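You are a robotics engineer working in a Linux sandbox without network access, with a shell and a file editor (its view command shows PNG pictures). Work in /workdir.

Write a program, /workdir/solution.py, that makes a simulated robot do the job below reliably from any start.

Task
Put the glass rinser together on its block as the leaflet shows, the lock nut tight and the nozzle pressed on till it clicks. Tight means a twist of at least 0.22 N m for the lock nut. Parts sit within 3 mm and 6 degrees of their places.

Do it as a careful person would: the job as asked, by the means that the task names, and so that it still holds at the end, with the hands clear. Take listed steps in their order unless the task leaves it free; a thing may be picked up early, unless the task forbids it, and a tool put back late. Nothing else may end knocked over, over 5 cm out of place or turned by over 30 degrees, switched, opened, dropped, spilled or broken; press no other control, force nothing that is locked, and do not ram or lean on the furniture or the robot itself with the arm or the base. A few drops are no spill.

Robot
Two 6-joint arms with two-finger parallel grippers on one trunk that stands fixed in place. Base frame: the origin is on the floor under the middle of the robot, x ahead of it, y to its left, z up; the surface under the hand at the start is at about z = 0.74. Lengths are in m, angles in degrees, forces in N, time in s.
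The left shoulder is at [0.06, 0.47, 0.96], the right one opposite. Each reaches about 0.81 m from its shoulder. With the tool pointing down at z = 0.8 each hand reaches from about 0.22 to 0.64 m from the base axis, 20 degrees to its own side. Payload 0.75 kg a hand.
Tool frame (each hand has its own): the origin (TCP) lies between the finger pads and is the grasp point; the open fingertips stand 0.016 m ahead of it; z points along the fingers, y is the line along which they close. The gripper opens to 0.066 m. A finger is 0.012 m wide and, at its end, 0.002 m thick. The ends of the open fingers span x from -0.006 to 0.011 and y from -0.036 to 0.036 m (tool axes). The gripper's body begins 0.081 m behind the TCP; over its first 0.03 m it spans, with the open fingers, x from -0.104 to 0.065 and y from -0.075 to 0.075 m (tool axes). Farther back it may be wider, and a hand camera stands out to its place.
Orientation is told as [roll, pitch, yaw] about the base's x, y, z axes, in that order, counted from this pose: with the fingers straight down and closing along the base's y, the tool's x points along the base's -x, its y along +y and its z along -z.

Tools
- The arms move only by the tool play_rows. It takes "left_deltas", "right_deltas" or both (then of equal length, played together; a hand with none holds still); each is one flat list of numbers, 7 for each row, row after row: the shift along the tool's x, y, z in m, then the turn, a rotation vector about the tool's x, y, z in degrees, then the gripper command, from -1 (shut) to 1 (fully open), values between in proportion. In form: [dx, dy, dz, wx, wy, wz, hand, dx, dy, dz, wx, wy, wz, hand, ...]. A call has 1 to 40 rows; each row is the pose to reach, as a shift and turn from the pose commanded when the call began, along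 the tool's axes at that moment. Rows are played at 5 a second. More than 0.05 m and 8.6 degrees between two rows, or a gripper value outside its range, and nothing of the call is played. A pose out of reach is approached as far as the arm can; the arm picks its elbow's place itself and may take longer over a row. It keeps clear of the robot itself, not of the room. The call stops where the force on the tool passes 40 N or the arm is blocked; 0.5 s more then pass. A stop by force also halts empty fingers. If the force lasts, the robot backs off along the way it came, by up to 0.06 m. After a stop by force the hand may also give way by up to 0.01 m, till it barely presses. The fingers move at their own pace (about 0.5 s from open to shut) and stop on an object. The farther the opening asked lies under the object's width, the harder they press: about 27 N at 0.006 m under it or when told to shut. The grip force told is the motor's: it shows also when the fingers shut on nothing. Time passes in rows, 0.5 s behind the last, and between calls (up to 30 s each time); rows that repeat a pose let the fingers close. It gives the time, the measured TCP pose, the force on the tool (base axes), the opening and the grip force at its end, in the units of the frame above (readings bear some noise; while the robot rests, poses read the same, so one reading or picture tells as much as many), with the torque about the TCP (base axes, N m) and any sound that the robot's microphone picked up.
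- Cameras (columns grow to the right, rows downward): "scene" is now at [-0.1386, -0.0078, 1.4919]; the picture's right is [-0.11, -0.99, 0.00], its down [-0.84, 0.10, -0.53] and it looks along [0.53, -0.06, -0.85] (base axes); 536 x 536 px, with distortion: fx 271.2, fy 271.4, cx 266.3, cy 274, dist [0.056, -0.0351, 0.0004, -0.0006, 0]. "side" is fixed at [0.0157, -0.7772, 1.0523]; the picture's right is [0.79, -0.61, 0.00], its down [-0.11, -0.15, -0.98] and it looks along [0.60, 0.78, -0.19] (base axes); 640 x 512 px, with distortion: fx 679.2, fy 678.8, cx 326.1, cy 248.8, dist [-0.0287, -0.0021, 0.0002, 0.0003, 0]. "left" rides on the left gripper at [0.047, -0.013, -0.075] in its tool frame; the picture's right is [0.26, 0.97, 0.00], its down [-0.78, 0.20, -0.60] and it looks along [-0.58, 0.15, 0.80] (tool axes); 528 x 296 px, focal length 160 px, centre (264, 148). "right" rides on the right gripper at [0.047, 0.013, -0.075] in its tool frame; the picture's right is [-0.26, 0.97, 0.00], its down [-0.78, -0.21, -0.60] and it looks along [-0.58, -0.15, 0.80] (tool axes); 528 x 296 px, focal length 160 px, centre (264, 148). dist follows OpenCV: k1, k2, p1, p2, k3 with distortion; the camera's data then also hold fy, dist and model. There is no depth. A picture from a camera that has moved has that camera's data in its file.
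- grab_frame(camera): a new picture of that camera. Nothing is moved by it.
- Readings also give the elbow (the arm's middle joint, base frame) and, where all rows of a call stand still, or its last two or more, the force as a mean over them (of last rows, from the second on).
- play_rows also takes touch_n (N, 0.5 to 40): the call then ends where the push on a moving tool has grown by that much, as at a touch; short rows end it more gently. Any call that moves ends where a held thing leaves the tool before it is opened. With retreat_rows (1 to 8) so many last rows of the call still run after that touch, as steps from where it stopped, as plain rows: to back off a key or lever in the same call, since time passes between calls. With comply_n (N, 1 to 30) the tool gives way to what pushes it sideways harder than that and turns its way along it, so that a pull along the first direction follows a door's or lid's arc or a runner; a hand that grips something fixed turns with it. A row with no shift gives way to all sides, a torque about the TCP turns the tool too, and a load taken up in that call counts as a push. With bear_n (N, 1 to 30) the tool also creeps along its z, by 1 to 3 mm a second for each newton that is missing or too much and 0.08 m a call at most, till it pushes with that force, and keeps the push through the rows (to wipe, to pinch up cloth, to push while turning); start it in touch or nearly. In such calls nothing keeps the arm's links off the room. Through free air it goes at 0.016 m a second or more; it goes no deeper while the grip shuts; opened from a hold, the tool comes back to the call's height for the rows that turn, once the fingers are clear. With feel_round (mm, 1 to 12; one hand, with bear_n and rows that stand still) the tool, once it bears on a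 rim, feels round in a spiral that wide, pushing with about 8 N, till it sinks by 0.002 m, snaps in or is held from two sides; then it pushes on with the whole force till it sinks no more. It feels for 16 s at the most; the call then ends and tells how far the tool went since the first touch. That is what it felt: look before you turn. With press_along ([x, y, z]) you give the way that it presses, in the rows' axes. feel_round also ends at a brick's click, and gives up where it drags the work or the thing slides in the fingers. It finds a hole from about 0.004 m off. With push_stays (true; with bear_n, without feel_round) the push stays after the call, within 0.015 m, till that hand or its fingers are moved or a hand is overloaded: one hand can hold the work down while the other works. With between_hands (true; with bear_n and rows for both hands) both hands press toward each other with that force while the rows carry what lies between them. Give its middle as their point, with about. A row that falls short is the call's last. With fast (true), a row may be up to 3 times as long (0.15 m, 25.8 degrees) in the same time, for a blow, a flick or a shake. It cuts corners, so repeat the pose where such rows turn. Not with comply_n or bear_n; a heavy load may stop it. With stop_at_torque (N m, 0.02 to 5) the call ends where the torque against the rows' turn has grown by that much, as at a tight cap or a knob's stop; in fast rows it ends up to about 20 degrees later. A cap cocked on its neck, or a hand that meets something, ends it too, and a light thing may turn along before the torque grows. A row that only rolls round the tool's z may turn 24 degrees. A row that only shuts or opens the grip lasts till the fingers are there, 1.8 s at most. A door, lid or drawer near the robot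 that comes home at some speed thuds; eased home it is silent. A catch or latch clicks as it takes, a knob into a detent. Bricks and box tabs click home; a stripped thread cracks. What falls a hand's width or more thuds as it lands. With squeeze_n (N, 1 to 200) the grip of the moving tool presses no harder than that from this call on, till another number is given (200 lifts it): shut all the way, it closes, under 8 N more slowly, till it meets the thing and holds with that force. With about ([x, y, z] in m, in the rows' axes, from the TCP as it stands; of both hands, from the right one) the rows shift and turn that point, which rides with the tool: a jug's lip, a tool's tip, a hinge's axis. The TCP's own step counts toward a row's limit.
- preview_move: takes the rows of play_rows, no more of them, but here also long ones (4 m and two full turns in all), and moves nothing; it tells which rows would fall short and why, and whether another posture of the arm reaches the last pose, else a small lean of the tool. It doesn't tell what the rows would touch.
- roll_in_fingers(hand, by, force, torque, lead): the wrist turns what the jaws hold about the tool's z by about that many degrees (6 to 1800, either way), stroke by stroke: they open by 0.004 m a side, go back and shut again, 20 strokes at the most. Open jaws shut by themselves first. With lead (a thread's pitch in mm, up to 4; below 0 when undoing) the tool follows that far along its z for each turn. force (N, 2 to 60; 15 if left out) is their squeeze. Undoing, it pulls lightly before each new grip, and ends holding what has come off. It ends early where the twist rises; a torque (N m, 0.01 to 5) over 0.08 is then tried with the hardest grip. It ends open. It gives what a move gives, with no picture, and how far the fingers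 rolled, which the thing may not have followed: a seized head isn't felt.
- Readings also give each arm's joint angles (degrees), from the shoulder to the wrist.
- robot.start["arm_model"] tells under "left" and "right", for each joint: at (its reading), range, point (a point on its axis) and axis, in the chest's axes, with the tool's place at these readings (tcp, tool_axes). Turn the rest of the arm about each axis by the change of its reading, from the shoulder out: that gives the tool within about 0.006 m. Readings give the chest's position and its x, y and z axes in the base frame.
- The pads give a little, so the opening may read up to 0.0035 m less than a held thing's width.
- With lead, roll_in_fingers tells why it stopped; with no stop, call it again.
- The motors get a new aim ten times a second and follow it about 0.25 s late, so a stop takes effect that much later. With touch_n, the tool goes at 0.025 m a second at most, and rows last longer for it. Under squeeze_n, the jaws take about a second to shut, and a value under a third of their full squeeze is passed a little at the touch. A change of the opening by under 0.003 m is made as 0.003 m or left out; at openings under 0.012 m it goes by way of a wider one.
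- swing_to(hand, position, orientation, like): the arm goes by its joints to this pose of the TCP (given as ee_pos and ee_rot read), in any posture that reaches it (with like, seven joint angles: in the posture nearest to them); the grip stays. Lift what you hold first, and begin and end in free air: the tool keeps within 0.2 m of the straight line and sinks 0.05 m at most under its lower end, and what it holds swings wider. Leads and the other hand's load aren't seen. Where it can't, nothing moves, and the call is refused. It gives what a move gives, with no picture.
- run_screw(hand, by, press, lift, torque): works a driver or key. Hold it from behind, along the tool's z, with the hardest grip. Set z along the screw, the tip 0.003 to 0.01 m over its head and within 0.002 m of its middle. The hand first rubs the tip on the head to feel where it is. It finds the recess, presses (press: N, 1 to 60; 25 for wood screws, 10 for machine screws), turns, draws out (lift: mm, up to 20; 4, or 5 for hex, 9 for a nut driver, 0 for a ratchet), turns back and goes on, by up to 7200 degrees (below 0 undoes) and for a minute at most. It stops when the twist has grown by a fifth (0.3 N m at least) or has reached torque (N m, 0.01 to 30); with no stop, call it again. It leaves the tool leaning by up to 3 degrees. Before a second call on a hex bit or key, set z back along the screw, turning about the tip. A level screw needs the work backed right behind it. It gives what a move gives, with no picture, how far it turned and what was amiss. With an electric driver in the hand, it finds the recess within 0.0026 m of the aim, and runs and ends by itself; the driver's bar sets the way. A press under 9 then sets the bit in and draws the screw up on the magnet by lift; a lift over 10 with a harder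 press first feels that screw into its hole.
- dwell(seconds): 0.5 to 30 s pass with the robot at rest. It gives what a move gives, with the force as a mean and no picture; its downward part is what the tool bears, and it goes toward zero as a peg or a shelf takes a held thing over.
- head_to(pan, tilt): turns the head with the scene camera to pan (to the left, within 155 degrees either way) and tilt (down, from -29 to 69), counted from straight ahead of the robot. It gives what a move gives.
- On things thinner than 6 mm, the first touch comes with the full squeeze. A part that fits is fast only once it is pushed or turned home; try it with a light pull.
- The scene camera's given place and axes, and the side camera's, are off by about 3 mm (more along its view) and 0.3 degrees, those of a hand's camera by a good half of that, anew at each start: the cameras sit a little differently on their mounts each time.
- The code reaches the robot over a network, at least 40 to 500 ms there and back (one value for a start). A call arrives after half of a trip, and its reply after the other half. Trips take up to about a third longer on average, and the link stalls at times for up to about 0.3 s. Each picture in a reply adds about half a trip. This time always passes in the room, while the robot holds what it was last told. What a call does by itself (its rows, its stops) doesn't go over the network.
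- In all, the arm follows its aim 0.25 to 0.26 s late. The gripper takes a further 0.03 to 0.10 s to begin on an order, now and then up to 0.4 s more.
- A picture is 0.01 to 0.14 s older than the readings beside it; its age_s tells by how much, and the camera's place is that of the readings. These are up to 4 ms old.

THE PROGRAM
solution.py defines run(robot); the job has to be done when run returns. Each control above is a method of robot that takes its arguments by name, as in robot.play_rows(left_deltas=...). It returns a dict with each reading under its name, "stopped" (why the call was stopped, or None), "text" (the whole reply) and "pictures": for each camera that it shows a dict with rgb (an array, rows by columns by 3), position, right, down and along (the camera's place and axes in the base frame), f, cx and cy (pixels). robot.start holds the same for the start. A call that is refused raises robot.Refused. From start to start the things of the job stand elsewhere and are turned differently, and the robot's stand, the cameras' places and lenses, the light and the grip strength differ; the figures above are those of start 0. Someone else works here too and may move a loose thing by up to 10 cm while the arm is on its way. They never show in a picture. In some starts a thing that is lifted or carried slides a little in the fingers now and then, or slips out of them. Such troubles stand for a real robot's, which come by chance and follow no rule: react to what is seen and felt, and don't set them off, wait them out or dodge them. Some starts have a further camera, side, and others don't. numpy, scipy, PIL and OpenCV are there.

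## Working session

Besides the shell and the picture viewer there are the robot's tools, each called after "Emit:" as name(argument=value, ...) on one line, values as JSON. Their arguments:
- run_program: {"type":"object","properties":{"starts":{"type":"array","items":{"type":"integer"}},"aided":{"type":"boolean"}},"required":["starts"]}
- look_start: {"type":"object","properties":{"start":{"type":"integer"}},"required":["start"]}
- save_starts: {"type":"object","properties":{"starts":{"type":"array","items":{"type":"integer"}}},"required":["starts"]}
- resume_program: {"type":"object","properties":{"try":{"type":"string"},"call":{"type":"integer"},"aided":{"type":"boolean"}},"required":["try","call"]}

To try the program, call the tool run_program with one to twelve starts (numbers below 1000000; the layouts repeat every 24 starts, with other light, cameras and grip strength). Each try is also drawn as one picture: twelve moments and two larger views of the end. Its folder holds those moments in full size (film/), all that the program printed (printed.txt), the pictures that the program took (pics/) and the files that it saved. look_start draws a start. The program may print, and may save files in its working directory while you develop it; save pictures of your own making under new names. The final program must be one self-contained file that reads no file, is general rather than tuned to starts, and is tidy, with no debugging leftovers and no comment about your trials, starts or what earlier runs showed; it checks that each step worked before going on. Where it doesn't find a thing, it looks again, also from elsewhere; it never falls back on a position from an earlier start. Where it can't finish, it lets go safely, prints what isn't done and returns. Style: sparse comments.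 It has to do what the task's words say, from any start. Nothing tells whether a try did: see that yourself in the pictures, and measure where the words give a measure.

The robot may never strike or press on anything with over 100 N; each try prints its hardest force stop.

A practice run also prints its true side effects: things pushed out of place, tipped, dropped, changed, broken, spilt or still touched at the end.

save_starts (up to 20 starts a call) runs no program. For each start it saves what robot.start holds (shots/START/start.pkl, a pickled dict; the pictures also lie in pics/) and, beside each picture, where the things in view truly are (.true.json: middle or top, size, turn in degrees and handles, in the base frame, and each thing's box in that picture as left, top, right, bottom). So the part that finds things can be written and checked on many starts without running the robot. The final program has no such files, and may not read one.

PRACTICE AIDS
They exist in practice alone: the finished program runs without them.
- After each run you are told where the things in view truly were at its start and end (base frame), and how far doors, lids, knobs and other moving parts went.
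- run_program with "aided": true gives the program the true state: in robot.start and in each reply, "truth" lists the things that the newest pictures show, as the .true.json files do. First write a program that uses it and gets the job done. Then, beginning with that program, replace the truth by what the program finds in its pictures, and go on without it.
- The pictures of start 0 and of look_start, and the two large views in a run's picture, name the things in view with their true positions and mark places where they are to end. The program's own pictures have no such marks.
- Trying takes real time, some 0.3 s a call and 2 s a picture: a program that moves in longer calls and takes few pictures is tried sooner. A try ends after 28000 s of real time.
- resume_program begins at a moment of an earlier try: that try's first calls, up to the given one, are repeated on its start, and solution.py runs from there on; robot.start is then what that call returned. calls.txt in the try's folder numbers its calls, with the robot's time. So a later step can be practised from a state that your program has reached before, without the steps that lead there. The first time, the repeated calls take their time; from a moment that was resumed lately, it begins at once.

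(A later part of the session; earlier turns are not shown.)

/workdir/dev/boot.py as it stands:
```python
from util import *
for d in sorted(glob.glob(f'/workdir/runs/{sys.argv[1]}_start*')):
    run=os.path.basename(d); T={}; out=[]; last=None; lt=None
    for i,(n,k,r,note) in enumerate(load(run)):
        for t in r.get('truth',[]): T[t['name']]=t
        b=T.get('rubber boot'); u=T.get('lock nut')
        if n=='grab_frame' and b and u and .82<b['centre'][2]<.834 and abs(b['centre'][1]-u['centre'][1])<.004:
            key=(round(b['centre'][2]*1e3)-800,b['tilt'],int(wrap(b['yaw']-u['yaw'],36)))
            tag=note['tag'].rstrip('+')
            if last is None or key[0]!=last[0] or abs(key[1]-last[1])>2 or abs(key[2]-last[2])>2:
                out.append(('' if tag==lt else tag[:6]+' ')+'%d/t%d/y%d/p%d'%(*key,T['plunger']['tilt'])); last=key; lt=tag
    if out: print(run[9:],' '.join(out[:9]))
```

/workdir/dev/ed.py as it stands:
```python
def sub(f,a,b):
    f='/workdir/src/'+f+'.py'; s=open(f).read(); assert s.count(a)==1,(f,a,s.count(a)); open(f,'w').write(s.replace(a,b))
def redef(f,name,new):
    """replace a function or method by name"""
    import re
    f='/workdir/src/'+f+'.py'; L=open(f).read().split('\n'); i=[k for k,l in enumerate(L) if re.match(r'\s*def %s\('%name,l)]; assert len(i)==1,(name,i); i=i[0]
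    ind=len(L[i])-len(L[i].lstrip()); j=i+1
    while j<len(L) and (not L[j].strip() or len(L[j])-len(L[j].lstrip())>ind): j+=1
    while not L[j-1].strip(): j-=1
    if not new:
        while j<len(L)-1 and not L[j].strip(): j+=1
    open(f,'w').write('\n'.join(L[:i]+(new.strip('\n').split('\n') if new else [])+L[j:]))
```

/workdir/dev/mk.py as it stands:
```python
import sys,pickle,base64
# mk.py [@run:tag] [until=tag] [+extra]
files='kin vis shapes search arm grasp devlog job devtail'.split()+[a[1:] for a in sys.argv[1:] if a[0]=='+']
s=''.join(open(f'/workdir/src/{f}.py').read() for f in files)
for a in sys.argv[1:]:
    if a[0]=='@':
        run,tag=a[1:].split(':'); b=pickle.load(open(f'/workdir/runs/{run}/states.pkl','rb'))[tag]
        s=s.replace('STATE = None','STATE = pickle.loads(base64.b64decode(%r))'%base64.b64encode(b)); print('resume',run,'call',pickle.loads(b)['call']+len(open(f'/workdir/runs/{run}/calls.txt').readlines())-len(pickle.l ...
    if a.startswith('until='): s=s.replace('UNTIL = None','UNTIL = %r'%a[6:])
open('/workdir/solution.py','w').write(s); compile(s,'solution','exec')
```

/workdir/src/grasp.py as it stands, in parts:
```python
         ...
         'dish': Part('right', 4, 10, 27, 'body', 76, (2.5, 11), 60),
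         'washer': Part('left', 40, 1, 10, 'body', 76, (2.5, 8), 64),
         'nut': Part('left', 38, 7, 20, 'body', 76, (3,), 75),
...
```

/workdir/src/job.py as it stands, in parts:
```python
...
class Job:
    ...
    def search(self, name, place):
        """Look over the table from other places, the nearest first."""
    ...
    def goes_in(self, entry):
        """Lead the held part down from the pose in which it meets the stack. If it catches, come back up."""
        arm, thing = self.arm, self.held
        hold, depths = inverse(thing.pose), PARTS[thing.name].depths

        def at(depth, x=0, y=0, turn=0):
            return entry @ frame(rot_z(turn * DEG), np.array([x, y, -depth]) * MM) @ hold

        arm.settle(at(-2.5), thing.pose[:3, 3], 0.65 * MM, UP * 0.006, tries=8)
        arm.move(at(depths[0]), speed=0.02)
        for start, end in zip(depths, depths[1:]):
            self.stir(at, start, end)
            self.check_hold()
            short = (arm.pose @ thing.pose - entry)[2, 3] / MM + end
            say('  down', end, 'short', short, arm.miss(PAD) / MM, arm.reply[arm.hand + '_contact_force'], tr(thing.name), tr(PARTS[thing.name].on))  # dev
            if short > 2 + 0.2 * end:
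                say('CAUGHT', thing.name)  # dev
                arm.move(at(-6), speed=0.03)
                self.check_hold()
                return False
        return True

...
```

```bash
cd /workdir; cat > dev/zerr.py <<'E'
import re,glob,sys,numpy as np
for r in sys.argv[1:]:
  for f in sorted(glob.glob('/workdir/runs/%s_*/dev.txt'%r)):
    part=None; o={}; held=False
    for l in open(f):
        if l.startswith('STATE'): t=l.split()[1].rstrip('+'); held=t.endswith('_held'); part=t.replace('_held','')
        m=re.search(r'in hand.* err \[(.*?)\]',l)
        if m and held: o.setdefault(part,[]).append(float(m.group(1).split()[2]))
    print(f.split('/')[3],' '.join('%s %.1f'%(k[:2],np.median(v[1:] or v)) for k,v in o.items()))
E
python3 dev/zerr.py 040 045; grep -h "calibrated" runs/045_start95/dev.txt; cd src; cat search.py
```

```text
040_start84 
040_start85 bo 1.0 ba 1.0 sp 1.0 pl 0.6 se 0.9 di 0.2 wa -0.3 nu 0.6 bo -0.1 st 1.4 no 0.4
040_start86 bo 1.0 ba 0.2 sp 1.6 pl 1.2 se 0.6 di 0.7 wa 1.6 nu 1.2 bo 0.4 st 0.6 no 0.8
040_start87 bo 0.3 ba 1.2 sp -0.5 pl 0.9 se -0.5
040_start88 bo 0.0 ba 0.8 sp -2.1 pl 1.3 se 0.2 di 0.6 wa 0.7 nu 1.0 bo 0.7 st 2.0 no 0.9
040_start89 bo -0.2 ba -0.9 sp -1.2 pl 0.5 se 0.0 di -0.8 wa -1.1 nu -0.6 bo -0.6 st 1.1 no 1.3
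040_start90 bo 1.1 ba 1.6 sp 1.7 pl 1.8 se 0.0 di -0.7 wa 0.7 nu 0.7
040_start91 bo -0.0 ba -0.1 sp 0.5 pl -0.1 se -0.8 di -0.2 wa -0.1 nu 0.2 bo -0.4 st 0.4 no 0.2
040_start92 bo 0.6 ba -0.8 sp 0.2 pl 0.1 se -0.3
040_start93 bo 1.3 ba 1.2 sp 1.8 pl 1.9 se 0.8 di -3.0 wa 0.4
040_start94 bo 0.2 ba 0.2 sp 1.1 pl -0.1 se 0.1 di 0.7 wa 0.6 nu 0.5 bo -0.2 st 0.6 no 0.1
040_start95 bo 0.3
045_start100 bo 1.2 ba 1.5 sp -0.2 pl 1.1 se -0.3
045_start101 bo 0.1 ba -0.4 sp -0.4 pl 0.7 se -2.2 di -1.2 wa -0.2 nu -0.6 bo -1.0 st -1.4 no -1.4
045_start84 bo 0.9 ba 0.7 sp -0.9 pl 0.7 se 0.5 di 1.3 wa 0.1 nu 0.7 bo -0.3
045_start87 bo 0.8 ba 0.4 sp 1.3 pl 0.5 se -0.3 di 1.4 wa 0.7 nu 0.9 bo 0.4
045_start90 bo 1.1 ba 2.3 sp 1.0 pl 2.0 se -0.2 di 0.6 wa 0.3
045_start92 bo 0.7 ba -6.2 sp 0.7 pl 0.5 se 1.2 di 2.2 wa 0.2 nu 0.4 bo -0.2
045_start93 bo 1.0 ba 1.1 sp -0.4 pl 2.8 se 0.9 di -0.5 wa 1.2 nu 1.1 bo 0.7 st -0.4 no 0.3
045_start95 bo -0.7 ba -0.5 sp 0.8 pl 0.5 se -0.5 di -1.1 wa 1.3 nu -0.1 bo -1.0
045_start96 bo -0.2 ba -0.4 sp 0.2 pl -0.3 se -1.4 di -0.2 wa 0.4 nu 0.1 bo -1.0
045_start97 bo 0.5 ba -0.8 sp -0.3 pl 0.8 se -1.1 di 0.5 wa -0.1 nu 0.1 bo -0.7 st 0.9 no 0.1
045_start98 bo 0.2 ba 0.6 sp -1.4 pl 0.3 se -0.3 di 1.3 wa 0.5 nu 0.1 bo -0.5
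045_start99 bo -0.2 ba 0.6 sp -0.1 pl 0.6 se -0.6 di 0.2 wa -0.2 nu -0.1 bo -0.3
calibrated [80.4 84.5] [-0.7  0.1  0.1  2.5 -0.1 -1. ] [ 0.1 -0.   0.4  0.2 -1.1  2.6]

# ---------------------------------------------------------------- finding things
# Red and blue against green, as logarithms, and how far each may be off.
HUES = {'teal': (-0.2, -0.02, 0.1, 0.08), 'wood': (0.15, -0.27, 0.07, 0.11), 'brass': (0.15, -0.68, 0.16, 0.36),
        'orange': (0.39, -0.35, 0.14, 0.14), 'red': (0.62, -0.11, 0.28, 0.11), 'blue': (-0.25, 0.18, 0.14, 0.11),
        'black': (0, 0, 0.1, 0.1), 'white': (0, -0.03, 0.08, 0.1), 'steel': (-0.02, -0.01, 0.11, 0.1)}
# In the order of search: what is found first is left out of account afterwards.
COLOURS = {'block': 'wood', 'dish': 'white', 'star': 'blue', 'body': 'brass', 'nut': 'brass', 'washer': 'orange',
           'ball': 'red', 'seal': 'black', 'boot': 'black', 'plunger': 'white', 'nozzle': 'steel', 'spring': 'steel'}
LYING = {'body': 80, 'spring': 90, 'plunger': 90, 'boot': 90, 'nozzle': 90}
HEXAGONS = ('block', 'body')
PERCH = {'seal': 9 * MM, 'washer': 9 * MM, 'star': 12 * MM, 'ball': 8 * MM}
CELL, CELLS = 3 * MM, (167, 441)
BENCH = grid(*[(n // 2 * CELL, CELL) for n in CELLS], 0) + [0.5, 0, TABLE]


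def upright(T):
    return T[2, 2] > 0.8


def heading(T):
    return np.arctan2(T[1, 0], T[0, 0])


def near(p, radius, points=BENCH):
    return np.linalg.norm(points[..., :2] - p[:2], axis=-1) < radius


def least_edges(name):
    """The share of its edges that a part shows as long as it is in its place."""
    return 0.25 if COLOURS[name] == 'steel' else 0.4


def agreement(thing, views, others):
    sightings = [Sighting(view, thing, others) for view in views]
    return sum(s.agreement() * s.share for s in sightings) / (sum(s.share for s in sightings) + 0.1)


class Bench:
    """What is known of the things on the table."""

    def __init__(self):
        self.things, self.whites, self.stack = {}, {}, ['block']

    def __getitem__(self, name):
        return self.things[name]

    def __iter__(self):
        return iter(list(self.things.values()))

    @property
    def trays(self):
        return [thing for thing in self if thing.shape is TRAY]

    def floor(self, points, without):
        """The height of what a loose part would stand on at these places."""
        z = np.full(len(points), TABLE)
        for tray in self.trays:
            z[(abs(apply(inverse(tray.pose), points)) < [0.1326, 0.1226, 1]).all(1)] += 4 * MM
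        for name, top in (('block', 40 * MM), ('dish', 4 * MM)):
            if name in self.things and without not in (name, 'block') and not self[name].hand:
                foot = self[name].pose[:3, 3]
                z[np.linalg.norm((points - foot)[:, :2], axis=1) < 0.06] = foot[2] + top
        return z

    def ceiling(self, start, end):
        """A height that clears all that stands near this way."""
        way = np.linspace(start[:2], end[:2], 12)
        return max([apply(thing.pose, thing.shape.skin)[:, 2].max() for thing in self if thing.name in SHAPES and
                    not thing.hand and np.linalg.norm(way - thing.middle[:2], axis=1).min() < 0.15] + [TABLE + 0.06])

    def obstacles(self, without):
        points = [apply(thing.pose, thing.shape.skin) for thing in self if thing is not without and not thing.hand]
        points += [apply(tray.pose, TRAY.skin * [0.977, 0.975, 1]) for tray in self.trays]
        return np.vstack(points + [apply(self['left tray'].pose, FITTINGS), apply(self['leaflet'].pose, CARD_FACE)])

    def hue(self, view, colour):
        if view.name not in self.whites:
            uv = view.project(BENCH[BENCH[:, 0] < 0.39][::7])
            white = np.median(sample(view.rgb, uv[sample(view.clear, uv, cv2.INTER_NEAREST) > 0]), 0)
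            self.whites[view.name] = white / white.mean()
        r, g, b = np.log(view.rgb / self.whites[view.name] + 12).transpose(2, 0, 1)
        red, blue, red_spread, blue_spread = HUES[colour]
        return np.maximum(1 - 0.5 * ((r - g - red) / red_spread) ** 2 - 0.5 * ((b - g - blue) / blue_spread) ** 2, 0)

    def likeness(self, view, colour):
        """For each pixel, how much it looks like a part of this colour."""
        like = self.hue(view, colour)
        if colour in ('black', 'white', 'steel'):
            light = np.log(view.rgb.mean(2) + 12)
            light = (light - np.median(light[view.clear > 0])) * view.clear
            if colour == 'black':
                return like * np.clip(-5 * light - 1.3, 0, 1)
            if colour == 'steel':
                return like * np.clip(np.sqrt(abs(cv2.cornerMinEigenVal(light, 7))) * 12 - 0.2, 0, 1)
            light -= cv2.medianBlur(np.clip(light * 100 + 128, 0, 255).astype(np.uint8), 51) / np.float32(100) - 1.28
            contrast = np.clip(10 * np.maximum(light, -0.3 * light) - 0.3, 0, 1)
            on_tray = np.zeros_like(view.clear)
            for tray in self.trays:
                view.hull(on_tray, apply(tray.pose, TRAY.skin * 0.97), 1)
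            like *= np.maximum(contrast, on_tray)
        return like

    def tint(self, thing, views):
        """How much the top face of a part has the part's colour."""
        colour, (z, inner, outer) = COLOURS[thing.name], thing.shape.levels[1 if thing.name == 'dish' else -1]
        points, values = apply(thing.pose, ring(0, (0.4 * inner + 0.6 * outer) / MM, 0).skin + UP * z), []
        for view in views:
            uv, like = view.project(points), (self.hue if colour == 'white' else self.likeness)(view, colour)
            values += list(sample(like.astype(np.float32), uv)[sample(view.clear, uv, cv2.INTER_NEAREST) > 0])
        return sum(values) / max(len(values), 1)

    def evidence(self, name, views, explained):
        """A function that tells for sets of points (set, point, 3) how much they have the part's colour."""
        colour, maps = COLOURS[name], []
        for view in views:
            free = np.ones_like(view.clear)
            for thing in explained:
                pale = colour in ('white', 'steel') and thing.name != 'block'
                if thing.shape is not TRAY and (pale or COLOURS.get(thing.name, colour) == colour):
                    beside = np.ones_like(free)
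                    view.hull(beside, apply(thing.placed(view), thing.shape.skin), 0)
                    if thing.name == 'dish' and 'dish' in self.stack:
                        view.hull(beside, apply(thing.pose, DISH_FLOOR), 1)
                    free &= beside
            free = cv2.erode(free, np.ones((5, 5), np.uint8)) * view.clear
            maps.append(np.dstack([self.likeness(view, colour) * free, free]).astype(np.float32))

        def weigh(points):
            total = np.zeros((len(points), 2))
            for view, both in zip(views, maps):
                far = np.linalg.norm(points[:, 0] - view.camera[:3, 3], axis=1)
                near = far < (0.45 if view.name in SIDE else 1.5)
                total[near] += sample(both, view.project(points[near])).mean(1)
            return total[:, 0] / (total[:, 1] + 0.5)
        return weigh

    def guesses(self, name, weigh, where):
        """The likeliest poses by colour, for each way that the part can rest."""
        shape = SHAPES[name]
        inside = shape.cloud(max(shape.radius, shape.height / 2) / 2.5, 3 * MM)
        rests = [np.eye(4)] + ([frame(p=UP * PERCH[name])] if name in PERCH else [])
        if name in LYING:
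            lying = frame(rot_y(LYING[name] * DEG)) @ frame(p=-UP * shape.height / 2)
            rests.append(shifted(lying, -UP * apply(lying, shape.skin)[:, 2].min()))
        floor = np.c_[BENCH[:, :2], self.floor(BENCH, name)]
        for rest in rests:
            rough, tilt = np.zeros(CELLS), not upright(rest)
            rough.flat[where] = weigh(floor[where, None] + apply(rest, UP * shape.height / 2))
            places = floor[np.argsort(-cv2.blur(rough, [2 * int(shape.radius / CELL) + 1] * 2), None)[:600]]
            yaws = range(0, 360, 15) if tilt else range(0, 72, 6) if name == 'star' else [0]
            rests = [frame(rot_z(yaw * DEG)) @ rest for yaw in yaws]
            merit = np.array([weigh(places[:, None] + apply(T, inside)) for T in rests])
            for _ in range(3):
                k, i = np.unravel_index(merit.argmax(), merit.shape)
                if merit[k, i] > 0.12:
                    yield shifted(rests[k], places[i])
                    if tilt:
                        yield shifted(rests[k - 12], places[i])
                merit[:, np.linalg.norm((places - places[i])[:, :2], axis=1) < max(shape.radius, 0.012)] = 0

    def fit(self, thing, views, span=4 * MM, rise=0.3 * MM, tilt=0.0):
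        """Bring a thing from about its place onto its edges. Gives how well they agree."""
        spread = [3 * MM, 3 * MM, rise, tilt, tilt, 5 * DEG * (thing.name in ('star', 'leaflet') or not upright(thing.pose))]
        thing.put(thing.pose, spread, frame(p=thing.middle))
        moves = grid((span, span / 7), (span, span / 7), 0, 0, 0, 0 if upright(thing.pose) else (12 * DEG, 4 * DEG))
        thing.motion.value = moves[sweep(thing, views, moves, self).argmax()]
        thing.put(thing.pose, spread, frame(p=thing.middle))
        adjust([(view, thing) for view in views], [thing.motion], (2, 1.5, 1.2), self)
        return agreement(thing, views, self)

    def turn(self, thing, views):
        """Find which way a hexagon is turned, by its straight edges alone."""
        levels = thing.shape.levels / MM
        corners = Shape(levels, thing.shape.lines / MM, faint=list(product(range(len(levels)), (0, 1))))
        tries = [Thing(thing.name, corners, thing.pose @ frame(rot_z(a * DEG))) for a in range(-30, 30)]
        others = [other for other in self if other is not thing]
        merit = np.array([sweep(t, views, np.zeros((1, 6)), others)[0] for t in tries])
        thing.put(tries[np.argmax(sum(np.roll(merit, k) for k in range(-2, 3)))].pose)

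    def find(self, name, views, where, least):
        """Look for a part in these cells of the bench; keep it if that share of its edges shows."""
        self.things.pop(name, None)
        later = list(COLOURS)[list(COLOURS).index(name):]
        weigh = self.evidence(name, views, [t for t in self if t.name not in later or t.name in self.stack])
        inside, best = SHAPES[name].cloud(4 * MM, 3 * MM), (0.04, None)
        self.tried = []  # dev
        for pose in self.guesses(name, weigh, where):
            thing = Thing(name, SHAPES[name], pose)
            edges = self.fit(thing, views, max(4 * MM, thing.shape.radius / 5))
            if name in HEXAGONS:
                self.turn(thing, views)
                edges = self.fit(thing, views)
            merit = edges ** 2 * weigh(apply(thing.pose, inside)[None])[0] * (1 if upright(pose) else 0.85)
            self.tried.append((edges, merit / max(edges, 1e-6) ** 2, thing))  # dev
            if edges > least and merit > best[0]:
                best = merit, thing
        if best[1]:
            self.things[name] = best[1]
        return best[1]

    def lay_out(self, view):
        """Trays, leaflet and block, from the head's picture."""
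        self.things = {}
        cells = BENCH.reshape(*CELLS, 3) + UP * 6 * MM
        teal = (cv2.blur(sample(self.hue(view, 'teal'), view.project(cells)), (3, 3)) > 0.4).astype(np.uint8)
        _, labels, stats, _ = cv2.connectedComponentsWithStats(cv2.morphologyEx(teal, cv2.MORPH_OPEN, np.ones((3, 3))))
        for label in 1 + np.flatnonzero(stats[1:, cv2.CC_STAT_AREA] > 2500):
            centre, _, angle = cv2.minAreaRect(cells[labels == label][:, :2].astype(np.float32))
            name = 'left tray' if centre[1] > 0 else 'right tray'
            self.things[name] = Thing(name, TRAY, frame(rot_z(wrap(angle, 90) * DEG), [*centre, TABLE]))
        leaflet = Thing('leaflet', LEAFLET, frame(p=[0.72, 0, TABLE]))
        moves = grid((0.06, 5 * MM), (0.3, 5 * MM), 0, 0, 0, (10 * DEG, 2 * DEG))
        leaflet.motion.value = moves[sweep(leaflet, [view], moves).argmax()]
        self.fit(leaflet, [view])
        self.things['leaflet'] = leaflet
        self.find('block', [view], BENCH[:, 0] < 0.72, 0.3)
        return len(self.things) == 4

    def calibrate(self, views):
        """Fit the arms' linkages to their pictures of the trays and the block. Gives how well each arm's agree."""
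        marks, mine = self.trays + [self['block']], {hand: [v for v in views if v.name == hand] for hand in SIDE}
        unknowns = []
        for mark in marks:
            mark.put(mark.pose, [8 * MM, 8 * MM, 0, 0, 0, DEG * (mark.shape is TRAY)])
        for hand in SIDE:
            linkage = mine[hand][0].arms[hand][0]
            adjust([(v, fingers_of(v)) for v in mine[hand]], [linkage.mount_error], (14, 10, 7, 5, 3, 2, 1.2))
            for view in mine[hand]:
                view.clear = view.uncovered()
            unknowns += [linkage.offsets, linkage.foot_error]
        adjust([(v, mark) for v in views for mark in marks], unknowns + [mark.motion for mark in marks],
               (24, 24, 16, 16, 12, 8, 6, 4, 3, 2), marks)
        self.turn(self['block'], views)
        self['block'].put(self['block'].pose, [8 * MM, 8 * MM, 0, 0, 0, 5 * DEG])
        adjust([(v, mark) for v in views for mark in marks], unknowns + [mark.motion for mark in marks], (2, 1.5, 1.2), marks)
        return [np.mean([agreement(mark, mine[hand], marks) for mark in marks]) for hand in SIDE]
```

```bash
cd /workdir/src; cat > /tmp/e.py <<'E'
exec(open('../dev/ed.py').read())
sub('grasp',"76, (2.5, 8), 64","76, (2.5, 5), 64")
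sub('job',"if short > 2 + 0.2 * end:","if short > 2.3 + 0.2 * end + self.tries:")
E
python3 /tmp/e.py; python3 ../dev/mk.py @045_start90:washer_held until=nut_held
```

```text
resume 045_start90 call 289
```

Emit:
resume_program(try="045_start90", call=289, aided=true)

```text
start 90: the program ran to its end; ended at 732 s after 36 calls; force stops 0; side effects: gr nut is still touched; picture: runs/049_start90/film.png
truly, at the start (base frame, m): holding block middle [0.452, -0.068, 0.76], turned 83.0 degrees; valve body middle [0.468, 0.183, 0.769], turned 97.0 degrees; valve spring middle [0.412, 0.263, 0.753], turned 162.0 degrees; plunger middle [0.516, 0.295, 0.767], turned 116.0 degrees; rubber seal middle [0.538, 0.157, 0.755], turned -90.0 degrees; drip dish middle [0.593, -0.315, 0.754], turned -90.0 degrees; fibre washer middle [0.538, 0.079, 0.754], turned -90.0 degrees; rubber boot middle [0.651, 0.184, 0.752], turned -45.0 degrees; press star middle [0.472, -0.223, 0.76], turned -90.0 degrees; lock nut middle [0.615, 0.251, 0.75], turned 164.0 degrees; spray nozzle middle [0.463, -0.335, 0.756], turned -90.0 degrees; parts tray middle [0.538, -0.275, 0.751], turned -90.0 degrees; parts tray middle [0.538, 0.155, 0.748], turned -90.0 degrees
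truly, at the end (base frame, m): holding block middle [0.347, -0.004, 0.76], turned 73.0 degrees; valve body middle [0.347, -0.004, 0.791], turned 73.0 degrees; plunger middle [0.348, -0.004, 0.827], turned 43.0 degrees; drip dish middle [0.346, -0.005, 0.81], turned -49.0 degrees; fibre washer middle [0.347, -0.004, 0.805], turned -57.0 degrees; rubber boot middle [0.651, 0.184, 0.752], turned -45.0 degrees; press star middle [0.472, -0.223, 0.76], turned -90.0 degrees; lock nut middle [0.62, 0.249, 0.782], turned 164.0 degrees; spray nozzle middle [0.463, -0.335, 0.756], turned -90.0 degrees; parts tray middle [0.538, 0.155, 0.748], turned -90.0 degrees; glass rinser leaflet middle [0.828, -0.015, 0.873], turned -89.0 degrees; parts tray middle [0.538, -0.275, 0.751], turned -90.0 degrees
```

```bash
cd /workdir; grep -v "settle\|  stack" runs/049_*/dev.txt | cut -c1-170 | head -30
```

```text
STATE washer 0 t 652.6
STATE washer_held 4 t 661.3
  in hand [-0.2  0.1 -0.1  0.3 -0.5 -0. ] 0.6801 at [348  -4 875] err [-2.3  2.3  1.7] tilt 1/1
  in hand [-0.4 -0.   0.7 -0.2 -0.5 -0. ] 0.5874 at [347  -5 828] err [-2.8  1.6 -0.1] tilt 0/1
  in hand [-0.3  0.1  0.6  0.6 -0.2 -0. ] 0.6336 at [347  -4 814] err [-3.6  1.9  0.7] tilt 1/1
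  down 5 short 2.209 [-0.2 -0.1  2.1] [-0.4, 1.3, 2.3] <washer [347, -4, 814] [812, 816] t1 y-57.0> <body [347, -4, 791] [766, 816] t0 y73.0>
  SEATED? washer 0.8823 0.8823 tint 0.7523546 high 0.03718 at [347  -4 805] err [-3.8  2.1  0.5] tilt 3/0
STATE nut 21 t 693.8
  found nut at [615 251 750] err [-4.6  2.8 -0.8] tilt 0/0 93,48 27,13 14,10
  hold cost 3.147 clear, slant, lean, q5, opening, pad 9.077 4 4 60.73 50 [-0.  0.  7.]
  over nut 0.8704 at [615 251 750] err [-4.3  3.  -0.8] tilt 0/0
  at nut 0.7169 at [615 251 750] err [-4.8  3.2 -0.8] tilt 0/0
  grip 36.6 21.9
  in hand [-1.4  0.1  1.8 -0.8 -1.9 -0. ] 0.8539 at [620 249 782] err [-3.6  2.3 -2.3] tilt 3/1
STATE nut_held 36 t 731
wall 126 sim 731.0
```

```bash
cd /workdir; grep -h "  flats" runs/045_start{93,101,84,87,92}/dev.txt | cut -c1-190 | head -16; cd dev; python3 boot.py 045; python3 boot.py 040; cd ..; for f in runs/045*/dev.txt runs/040*/dev.txt; do awk '/STATE boot /,/STATE boot_held/' $f | grep "hold cost\|  grip" | sed 's/clear, slant, lean, q5, opening, pad//' | paste - - ; done | cut -c1-110
```

```text
  flats nut [37.4 37.4 37.  36.3 35.9 36.6 37.4 37.4 37.7 37.7 37.4 36.6 36.3 35.9 36.6 37.4 37.7 37.7] 0.303 err -0.776 [ 0.1 -3.   3.1]
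  flats boot [25.2 25.5 25.9 26.3 26.3 25.9 25.9 25.5 25.2 25.2 25.5 25.9 26.3 26.3 26.3 25.9 25.9 25.2] 0.2751 err -0.482 [ 0.6 -1.4  1.6]
  flats nut [37.4 37.4 36.7 36.3 35.9 36.3 37.  37.4 37.4 37.4 37.4 37.  36.3 35.9 36.3 37.  37.4 37.4] 0.3367 err -0.1567 [ 0.3 -1.1  0.5]
  flats boot [25.1 25.1 25.7 26.  26.  26.  26.  25.7 25.3 25.1 25.1 25.5 25.7 26.  26.  26.  25.7 25.3] 0.2439 err 0.4974 [-0.1 -0.   2.8]
  flats nut [36.6 37.  37.4 37.6 37.6 37.5 36.9 36.3 35.8 36.3 36.9 37.4 37.6 37.6 37.5 36.9 36.2 35.8] 0.3829 err -0.1213 [-0.6 -1.5  2.5]
  flats boot [25.3 25.6 26.  26.1 26.1 26.  25.8 25.3 25.  25.2 25.6 26.  26.1 26.1 26.  25.6 25.2 25. ] 0.2731 err -0.5293 [-0.7  1.2 -0.9]
  flats boot [25.  25.2 25.6 26.  26.1 26.1 26.  25.6 25.2 25.  25.5 25.8 26.  26.1 26.1 25.8 25.2 25. ] 0.2818 err -2.061 [-0.9  0.1  1.2]
  flats boot [25.  25.  25.6 26.  26.1 26.1 26.  25.8 25.2 25.  25.3 25.6 26.  26.1 26.1 26.  25.6 25. ] 0.2936 err -2.423 [-0.2  0.2  2.5]
  flats nut [36.3 36.9 37.4 37.6 37.6 37.5 37.2 36.4 35.8 36.3 36.7 37.4 37.6 37.6 37.5 37.  36.3 35.8] 0.372 err 0.008227 [ 0.2 -1.3  2.7]
  flats boot [25.  25.3 25.8 26.  26.1 26.1 26.  25.6 25.  25.  25.5 26.  26.1 26.1 26.  25.8 25.3 25. ] 0.2871 err -1.377 [ 0.9 -2.6  3.2]
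  flats boot [25.  25.3 25.6 26.  26.1 26.1 26.  25.6 25.2 25.  25.3 25.8 26.  26.1 26.1 26.  25.5 25. ] 0.2839 err -1.7 [ 1.  -2.4  3.4]
  flats boot [25.  25.3 25.6 26.  26.1 26.1 26.  25.6 25.3 25.  25.3 25.8 26.1 26.1 26.1 26.  25.3 25. ] 0.2867 err -2.45 [ 0.4 -1.3  2.8]
  flats nut [36.2 36.7 37.4 37.6 37.6 37.5 37.2 36.4 35.8 36.2 36.7 37.4 37.6 37.6 37.5 37.  36.4 35.8] 0.3696 err -1.176 [ 0.3 -3.   2.3]
  flats boot [24.8 25.2 25.6 26.1 26.1 26.1 26.  25.5 25.  25.  25.5 26.  26.1 26.1 26.1 25.6 25.3 25. ] 0.3109 err -2.48 [0.1 0.6 0.6]
  flats boot [25.  25.  25.6 26.  26.1 26.1 26.  25.6 25.  25.  25.3 25.8 26.  26.1 26.1 26.  25.6 25. ] 0.3039 err -1.919 [ 0.4 -2.4  4.3]
  flats boot [25.  25.  25.6 26.  26.1 26.1 26.  25.6 25.2 25.  25.5 25.8 26.1 26.1 26.1 25.8 25.3 25. ] 0.2902 err -2.277 [-0.9 -0.8  2.1]
101 boot_h 31/t5/y-18/p2 27/t0/y17/p2 seat_t 27/t0/y-18/p1 27/t0/y14/p3 click 27/t6/y12/p3 nozzle 27/t17/y6/p17 27/t16/y2/p17 28/t24/y1/p27 stand_ 24/t0/y0/p143
84 boot_h 31/t2/y-3/p3 26/t8/y-3/p2 seat_t 24/t0/y-1/p2 24/t0/y-4/p2 24/t0/y0/p2 24/t0/y-3/p2 24/t0/y0/p2
87 boot_h 32/t2/y4/p3 26/t6/y5/p0 seat_t 24/t0/y0/p1 24/t0/y3/p2 24/t0/y0/p2 24/t0/y3/p2 24/t0/y0/p1 24/t0/y3/p2 24/t0/y0/p2
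92 boot_h 27/t7/y-11/p2 seat_t 27/t0/y-7/p3 24/t0/y0/p1 24/t0/y3/p2 24/t0/y0/p2 24/t0/y3/p2 24/t0/y0/p1 24/t0/y-3/p2
93 boot_h 30/t1/y16/p3 27/t0/y16/p3 seat_t 27/t5/y16/p1 star_h 27/t0/y15/p3
95 boot_h 33/t2/y1/p3 25/t7/y-2/p2 seat_t 24/t0/y-1/p2 24/t0/y2/p1 24/t0/y-1/p2
96 boot_h 24/t0/y0/p1 seat_t 24/t0/y3/p2 24/t0/y0/p2 24/t0/y-3/p1 24/t0/y0/p1 24/t0/y-3/p2 24/t0/y0/p2
97 boot_h 33/t2/y7/p4 27/t7/y7/p1 seat_t 26/t8/y5/p1 25/t7/y2/p3 24/t0/y0/p3 24/t0/y3/p2 24/t0/y-1/p2 24/t0/y3/p2 24/t0/y0/p2
98 boot_h 33/t2/y0/p3 27/t0/y0/p3 seat_t 26/t7/y-1/p1 24/t0/y0/p2 24/t0/y3/p2 24/t0/y0/p2 24/t0/y-3/p2 24/t0/y0/p1 24/t0/y-4/p2
99 boot_h 32/t2/y-4/p2 26/t7/y-3/p1 seat_t 24/t0/y-1/p2 24/t0/y2/p2 24/t0/y-2/p2 24/t0/y2/p2 24/t0/y-1/p2 24/t0/y3/p2 24/t0/y0/p2
85 boot_h 33/t1/y-9/p5 27/t6/y-9/p1 star 27/t4/y1/p2 star_h 27/t0/y1/p3 stand_ 24/t1/y0/p3
86 boot_h 33/t2/y4/p3 27/t0/y4/p3 star 27/t2/y-10/p4 star_h 27/t5/y-10/p2 27/t0/y-10/p4 put_th 27/t0/y-13/p3
88 boot_h 32/t1/y9/p3 27/t7/y9/p2 star 27/t0/y14/p3
89 boot_h 27/t0/y14/p3 star 26/t7/y5/p0 star_h 27/t1/y3/p1 stand_ 24/t0/y0/p3
91 boot_h 32/t2/y12/p2 27/t0/y12/p3 star 27/t0/y-17/p3 star_h 27/t6/y-16/p2 27/t3/y-18/p2 nozzle 27/t0/y-17/p2
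94 boot_h 33/t3/y10/p6 27/t4/y9/p1 star 27/t2/y-13/p4 star_h 27/t5/y-12/p0 nozzle 27/t0/y-12/p1 stand_ 27/t4/y-10/p2
  hold cost 0.1669  20.41 0 0 4.816 39 [-0. -0.  9.]	  grip 23.3 5.2
  hold cost 2.069  4.866 0 0 64.9 39 [ 0. -0.  9.]	  grip 23.1 5.8
  hold cost 9.827  18.1 32 32 -7.298 39 [-0. -0.  9.]	  grip 23.2 4.3
  hold cost 3.859  26.25 12 12 -7.017 39 [-0. -0.  9.]	  grip 24.6 4.1
  hold cost 2.638  25.92 8 8 5.511 39 [-0. -0.  9.]	  grip 23.3 3.5
  hold cost 0.139  14.58 0 0 0.9821 39 [-0. -0.  9.]	  grip 24 5.5
  hold cost 3.578  4.062 0 0 70.62 39 [-0.  0.  9.]	  grip 23.3 4.5
  hold cost 0.9659  15.48 0 0 -2.072 39 [-0.  0.  9.]	  grip 23.3 4.3
  hold cost 2.558  12.64 8 8 -4.759 39 [ 0. -0.  9.]	  grip 24.4 3.5
  hold cost 0.05703  16.09 0 0 2.914 39 [0. 0. 9.]	  grip 24.5 3.7
  hold cost 0.00551  7.954 0 0 -0.1837 39 [0. 0. 9.]	  grip 23 5.4
  hold cost 0.05405  12.42 0 0 -1.802 39 [ 0. -0.  9.]	  grip 24.3 4.5
  hold cost 0.1244  12.41 0 0 -4.146 39 [0. 0. 9.]	  grip 24.5 3.6
  hold cost 1.433  4.927 0 0 47.5 39 [-0. -0.  9.]	  grip 24.3 5.3
  hold cost 8.734  7.286 24 24 -37.09 39 [-0. -0.  9.]	
  hold cost 0.134  21.97 0 0 -4.466 39 [ 0. -0.  9.]	  grip 24.3 3.3
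  hold cost 2.332  5.478 0 0 77.73 39 [ 0. -0.  9.]	  grip 24.7 3.6
```

```bash
cd /workdir; awk '/STATE seal_held/,0' runs/045_start100/dev.txt | grep -v "settle\|CAUGHT" | grep -n "" | sed -n '1,12p' | cut -c1-150;  awk '/MISHAP the seal catches/,0' runs/045_start100/dev.txt | grep -v "settle\|CAUGHT" | head -24 | cut -c1-190
```

```text
1:STATE seal_held 354 t 641.3
2:  in hand [-0.2  0.1  0.3 -0.8 -0.3 -0. ] 0.6938 at [343   6 871] err [-0.6 -2.4  1.2] tilt 1/1
3:  in hand [-0.2  0.   0.4 -0.3 -0.1  0. ] 0.6852 at [345   6 826] err [-0.5 -1.9  1.5] tilt 1/0
4:  in hand [  0.1  -0.1  -1.1   0.  -13.8   0. ] 0.6852 at [343   9 812] err [-0.8 -1.8  2.9] tilt 13/20
5:  down 7 short 3.919 [-0.1  0.6  2.3] [-4.2, 6.9, 4.3]
6:  in hand [ -0.2  -0.1   0.2  -0.2 -18.1   0. ] 0.8017 at [344   7 820] err [-1.  -2.3  1.9] tilt 5/7
7:  in hand [ -1.3  -0.4   0.7  -0.6 -13.6   0. ] 0.5094 at [340  11 816] err [-0.3 -2.1 -0.5] tilt 4/15
8:  down 7 short 4.508 [-0.  -1.5  5.5] [0.8, -1.0, 3.7]
9:  in hand [-1.1 -0.2  0.7 -0.8  3.9  0. ] 0.3712 at [343  12 824] err [-0.6 -2.9 -1.4] tilt 18/31
10:  in hand [ -2.7   0.2  -1.9  -3.9 -14.6  -0. ] 0.5426 at [343  12 824] err [ 0.7 -3.9  1.3] tilt 4/31
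11:  in hand [-1.2  0.1  1.6 -1.3  1.   0. ] 0.5256 at [342  11 812] err [ 0.9 -5.5 -0.6] tilt 2/35
12:  down 7 short 0.3559 [ 0.  -0.   2.1] [-5.0, 7.5, 3.7]
```

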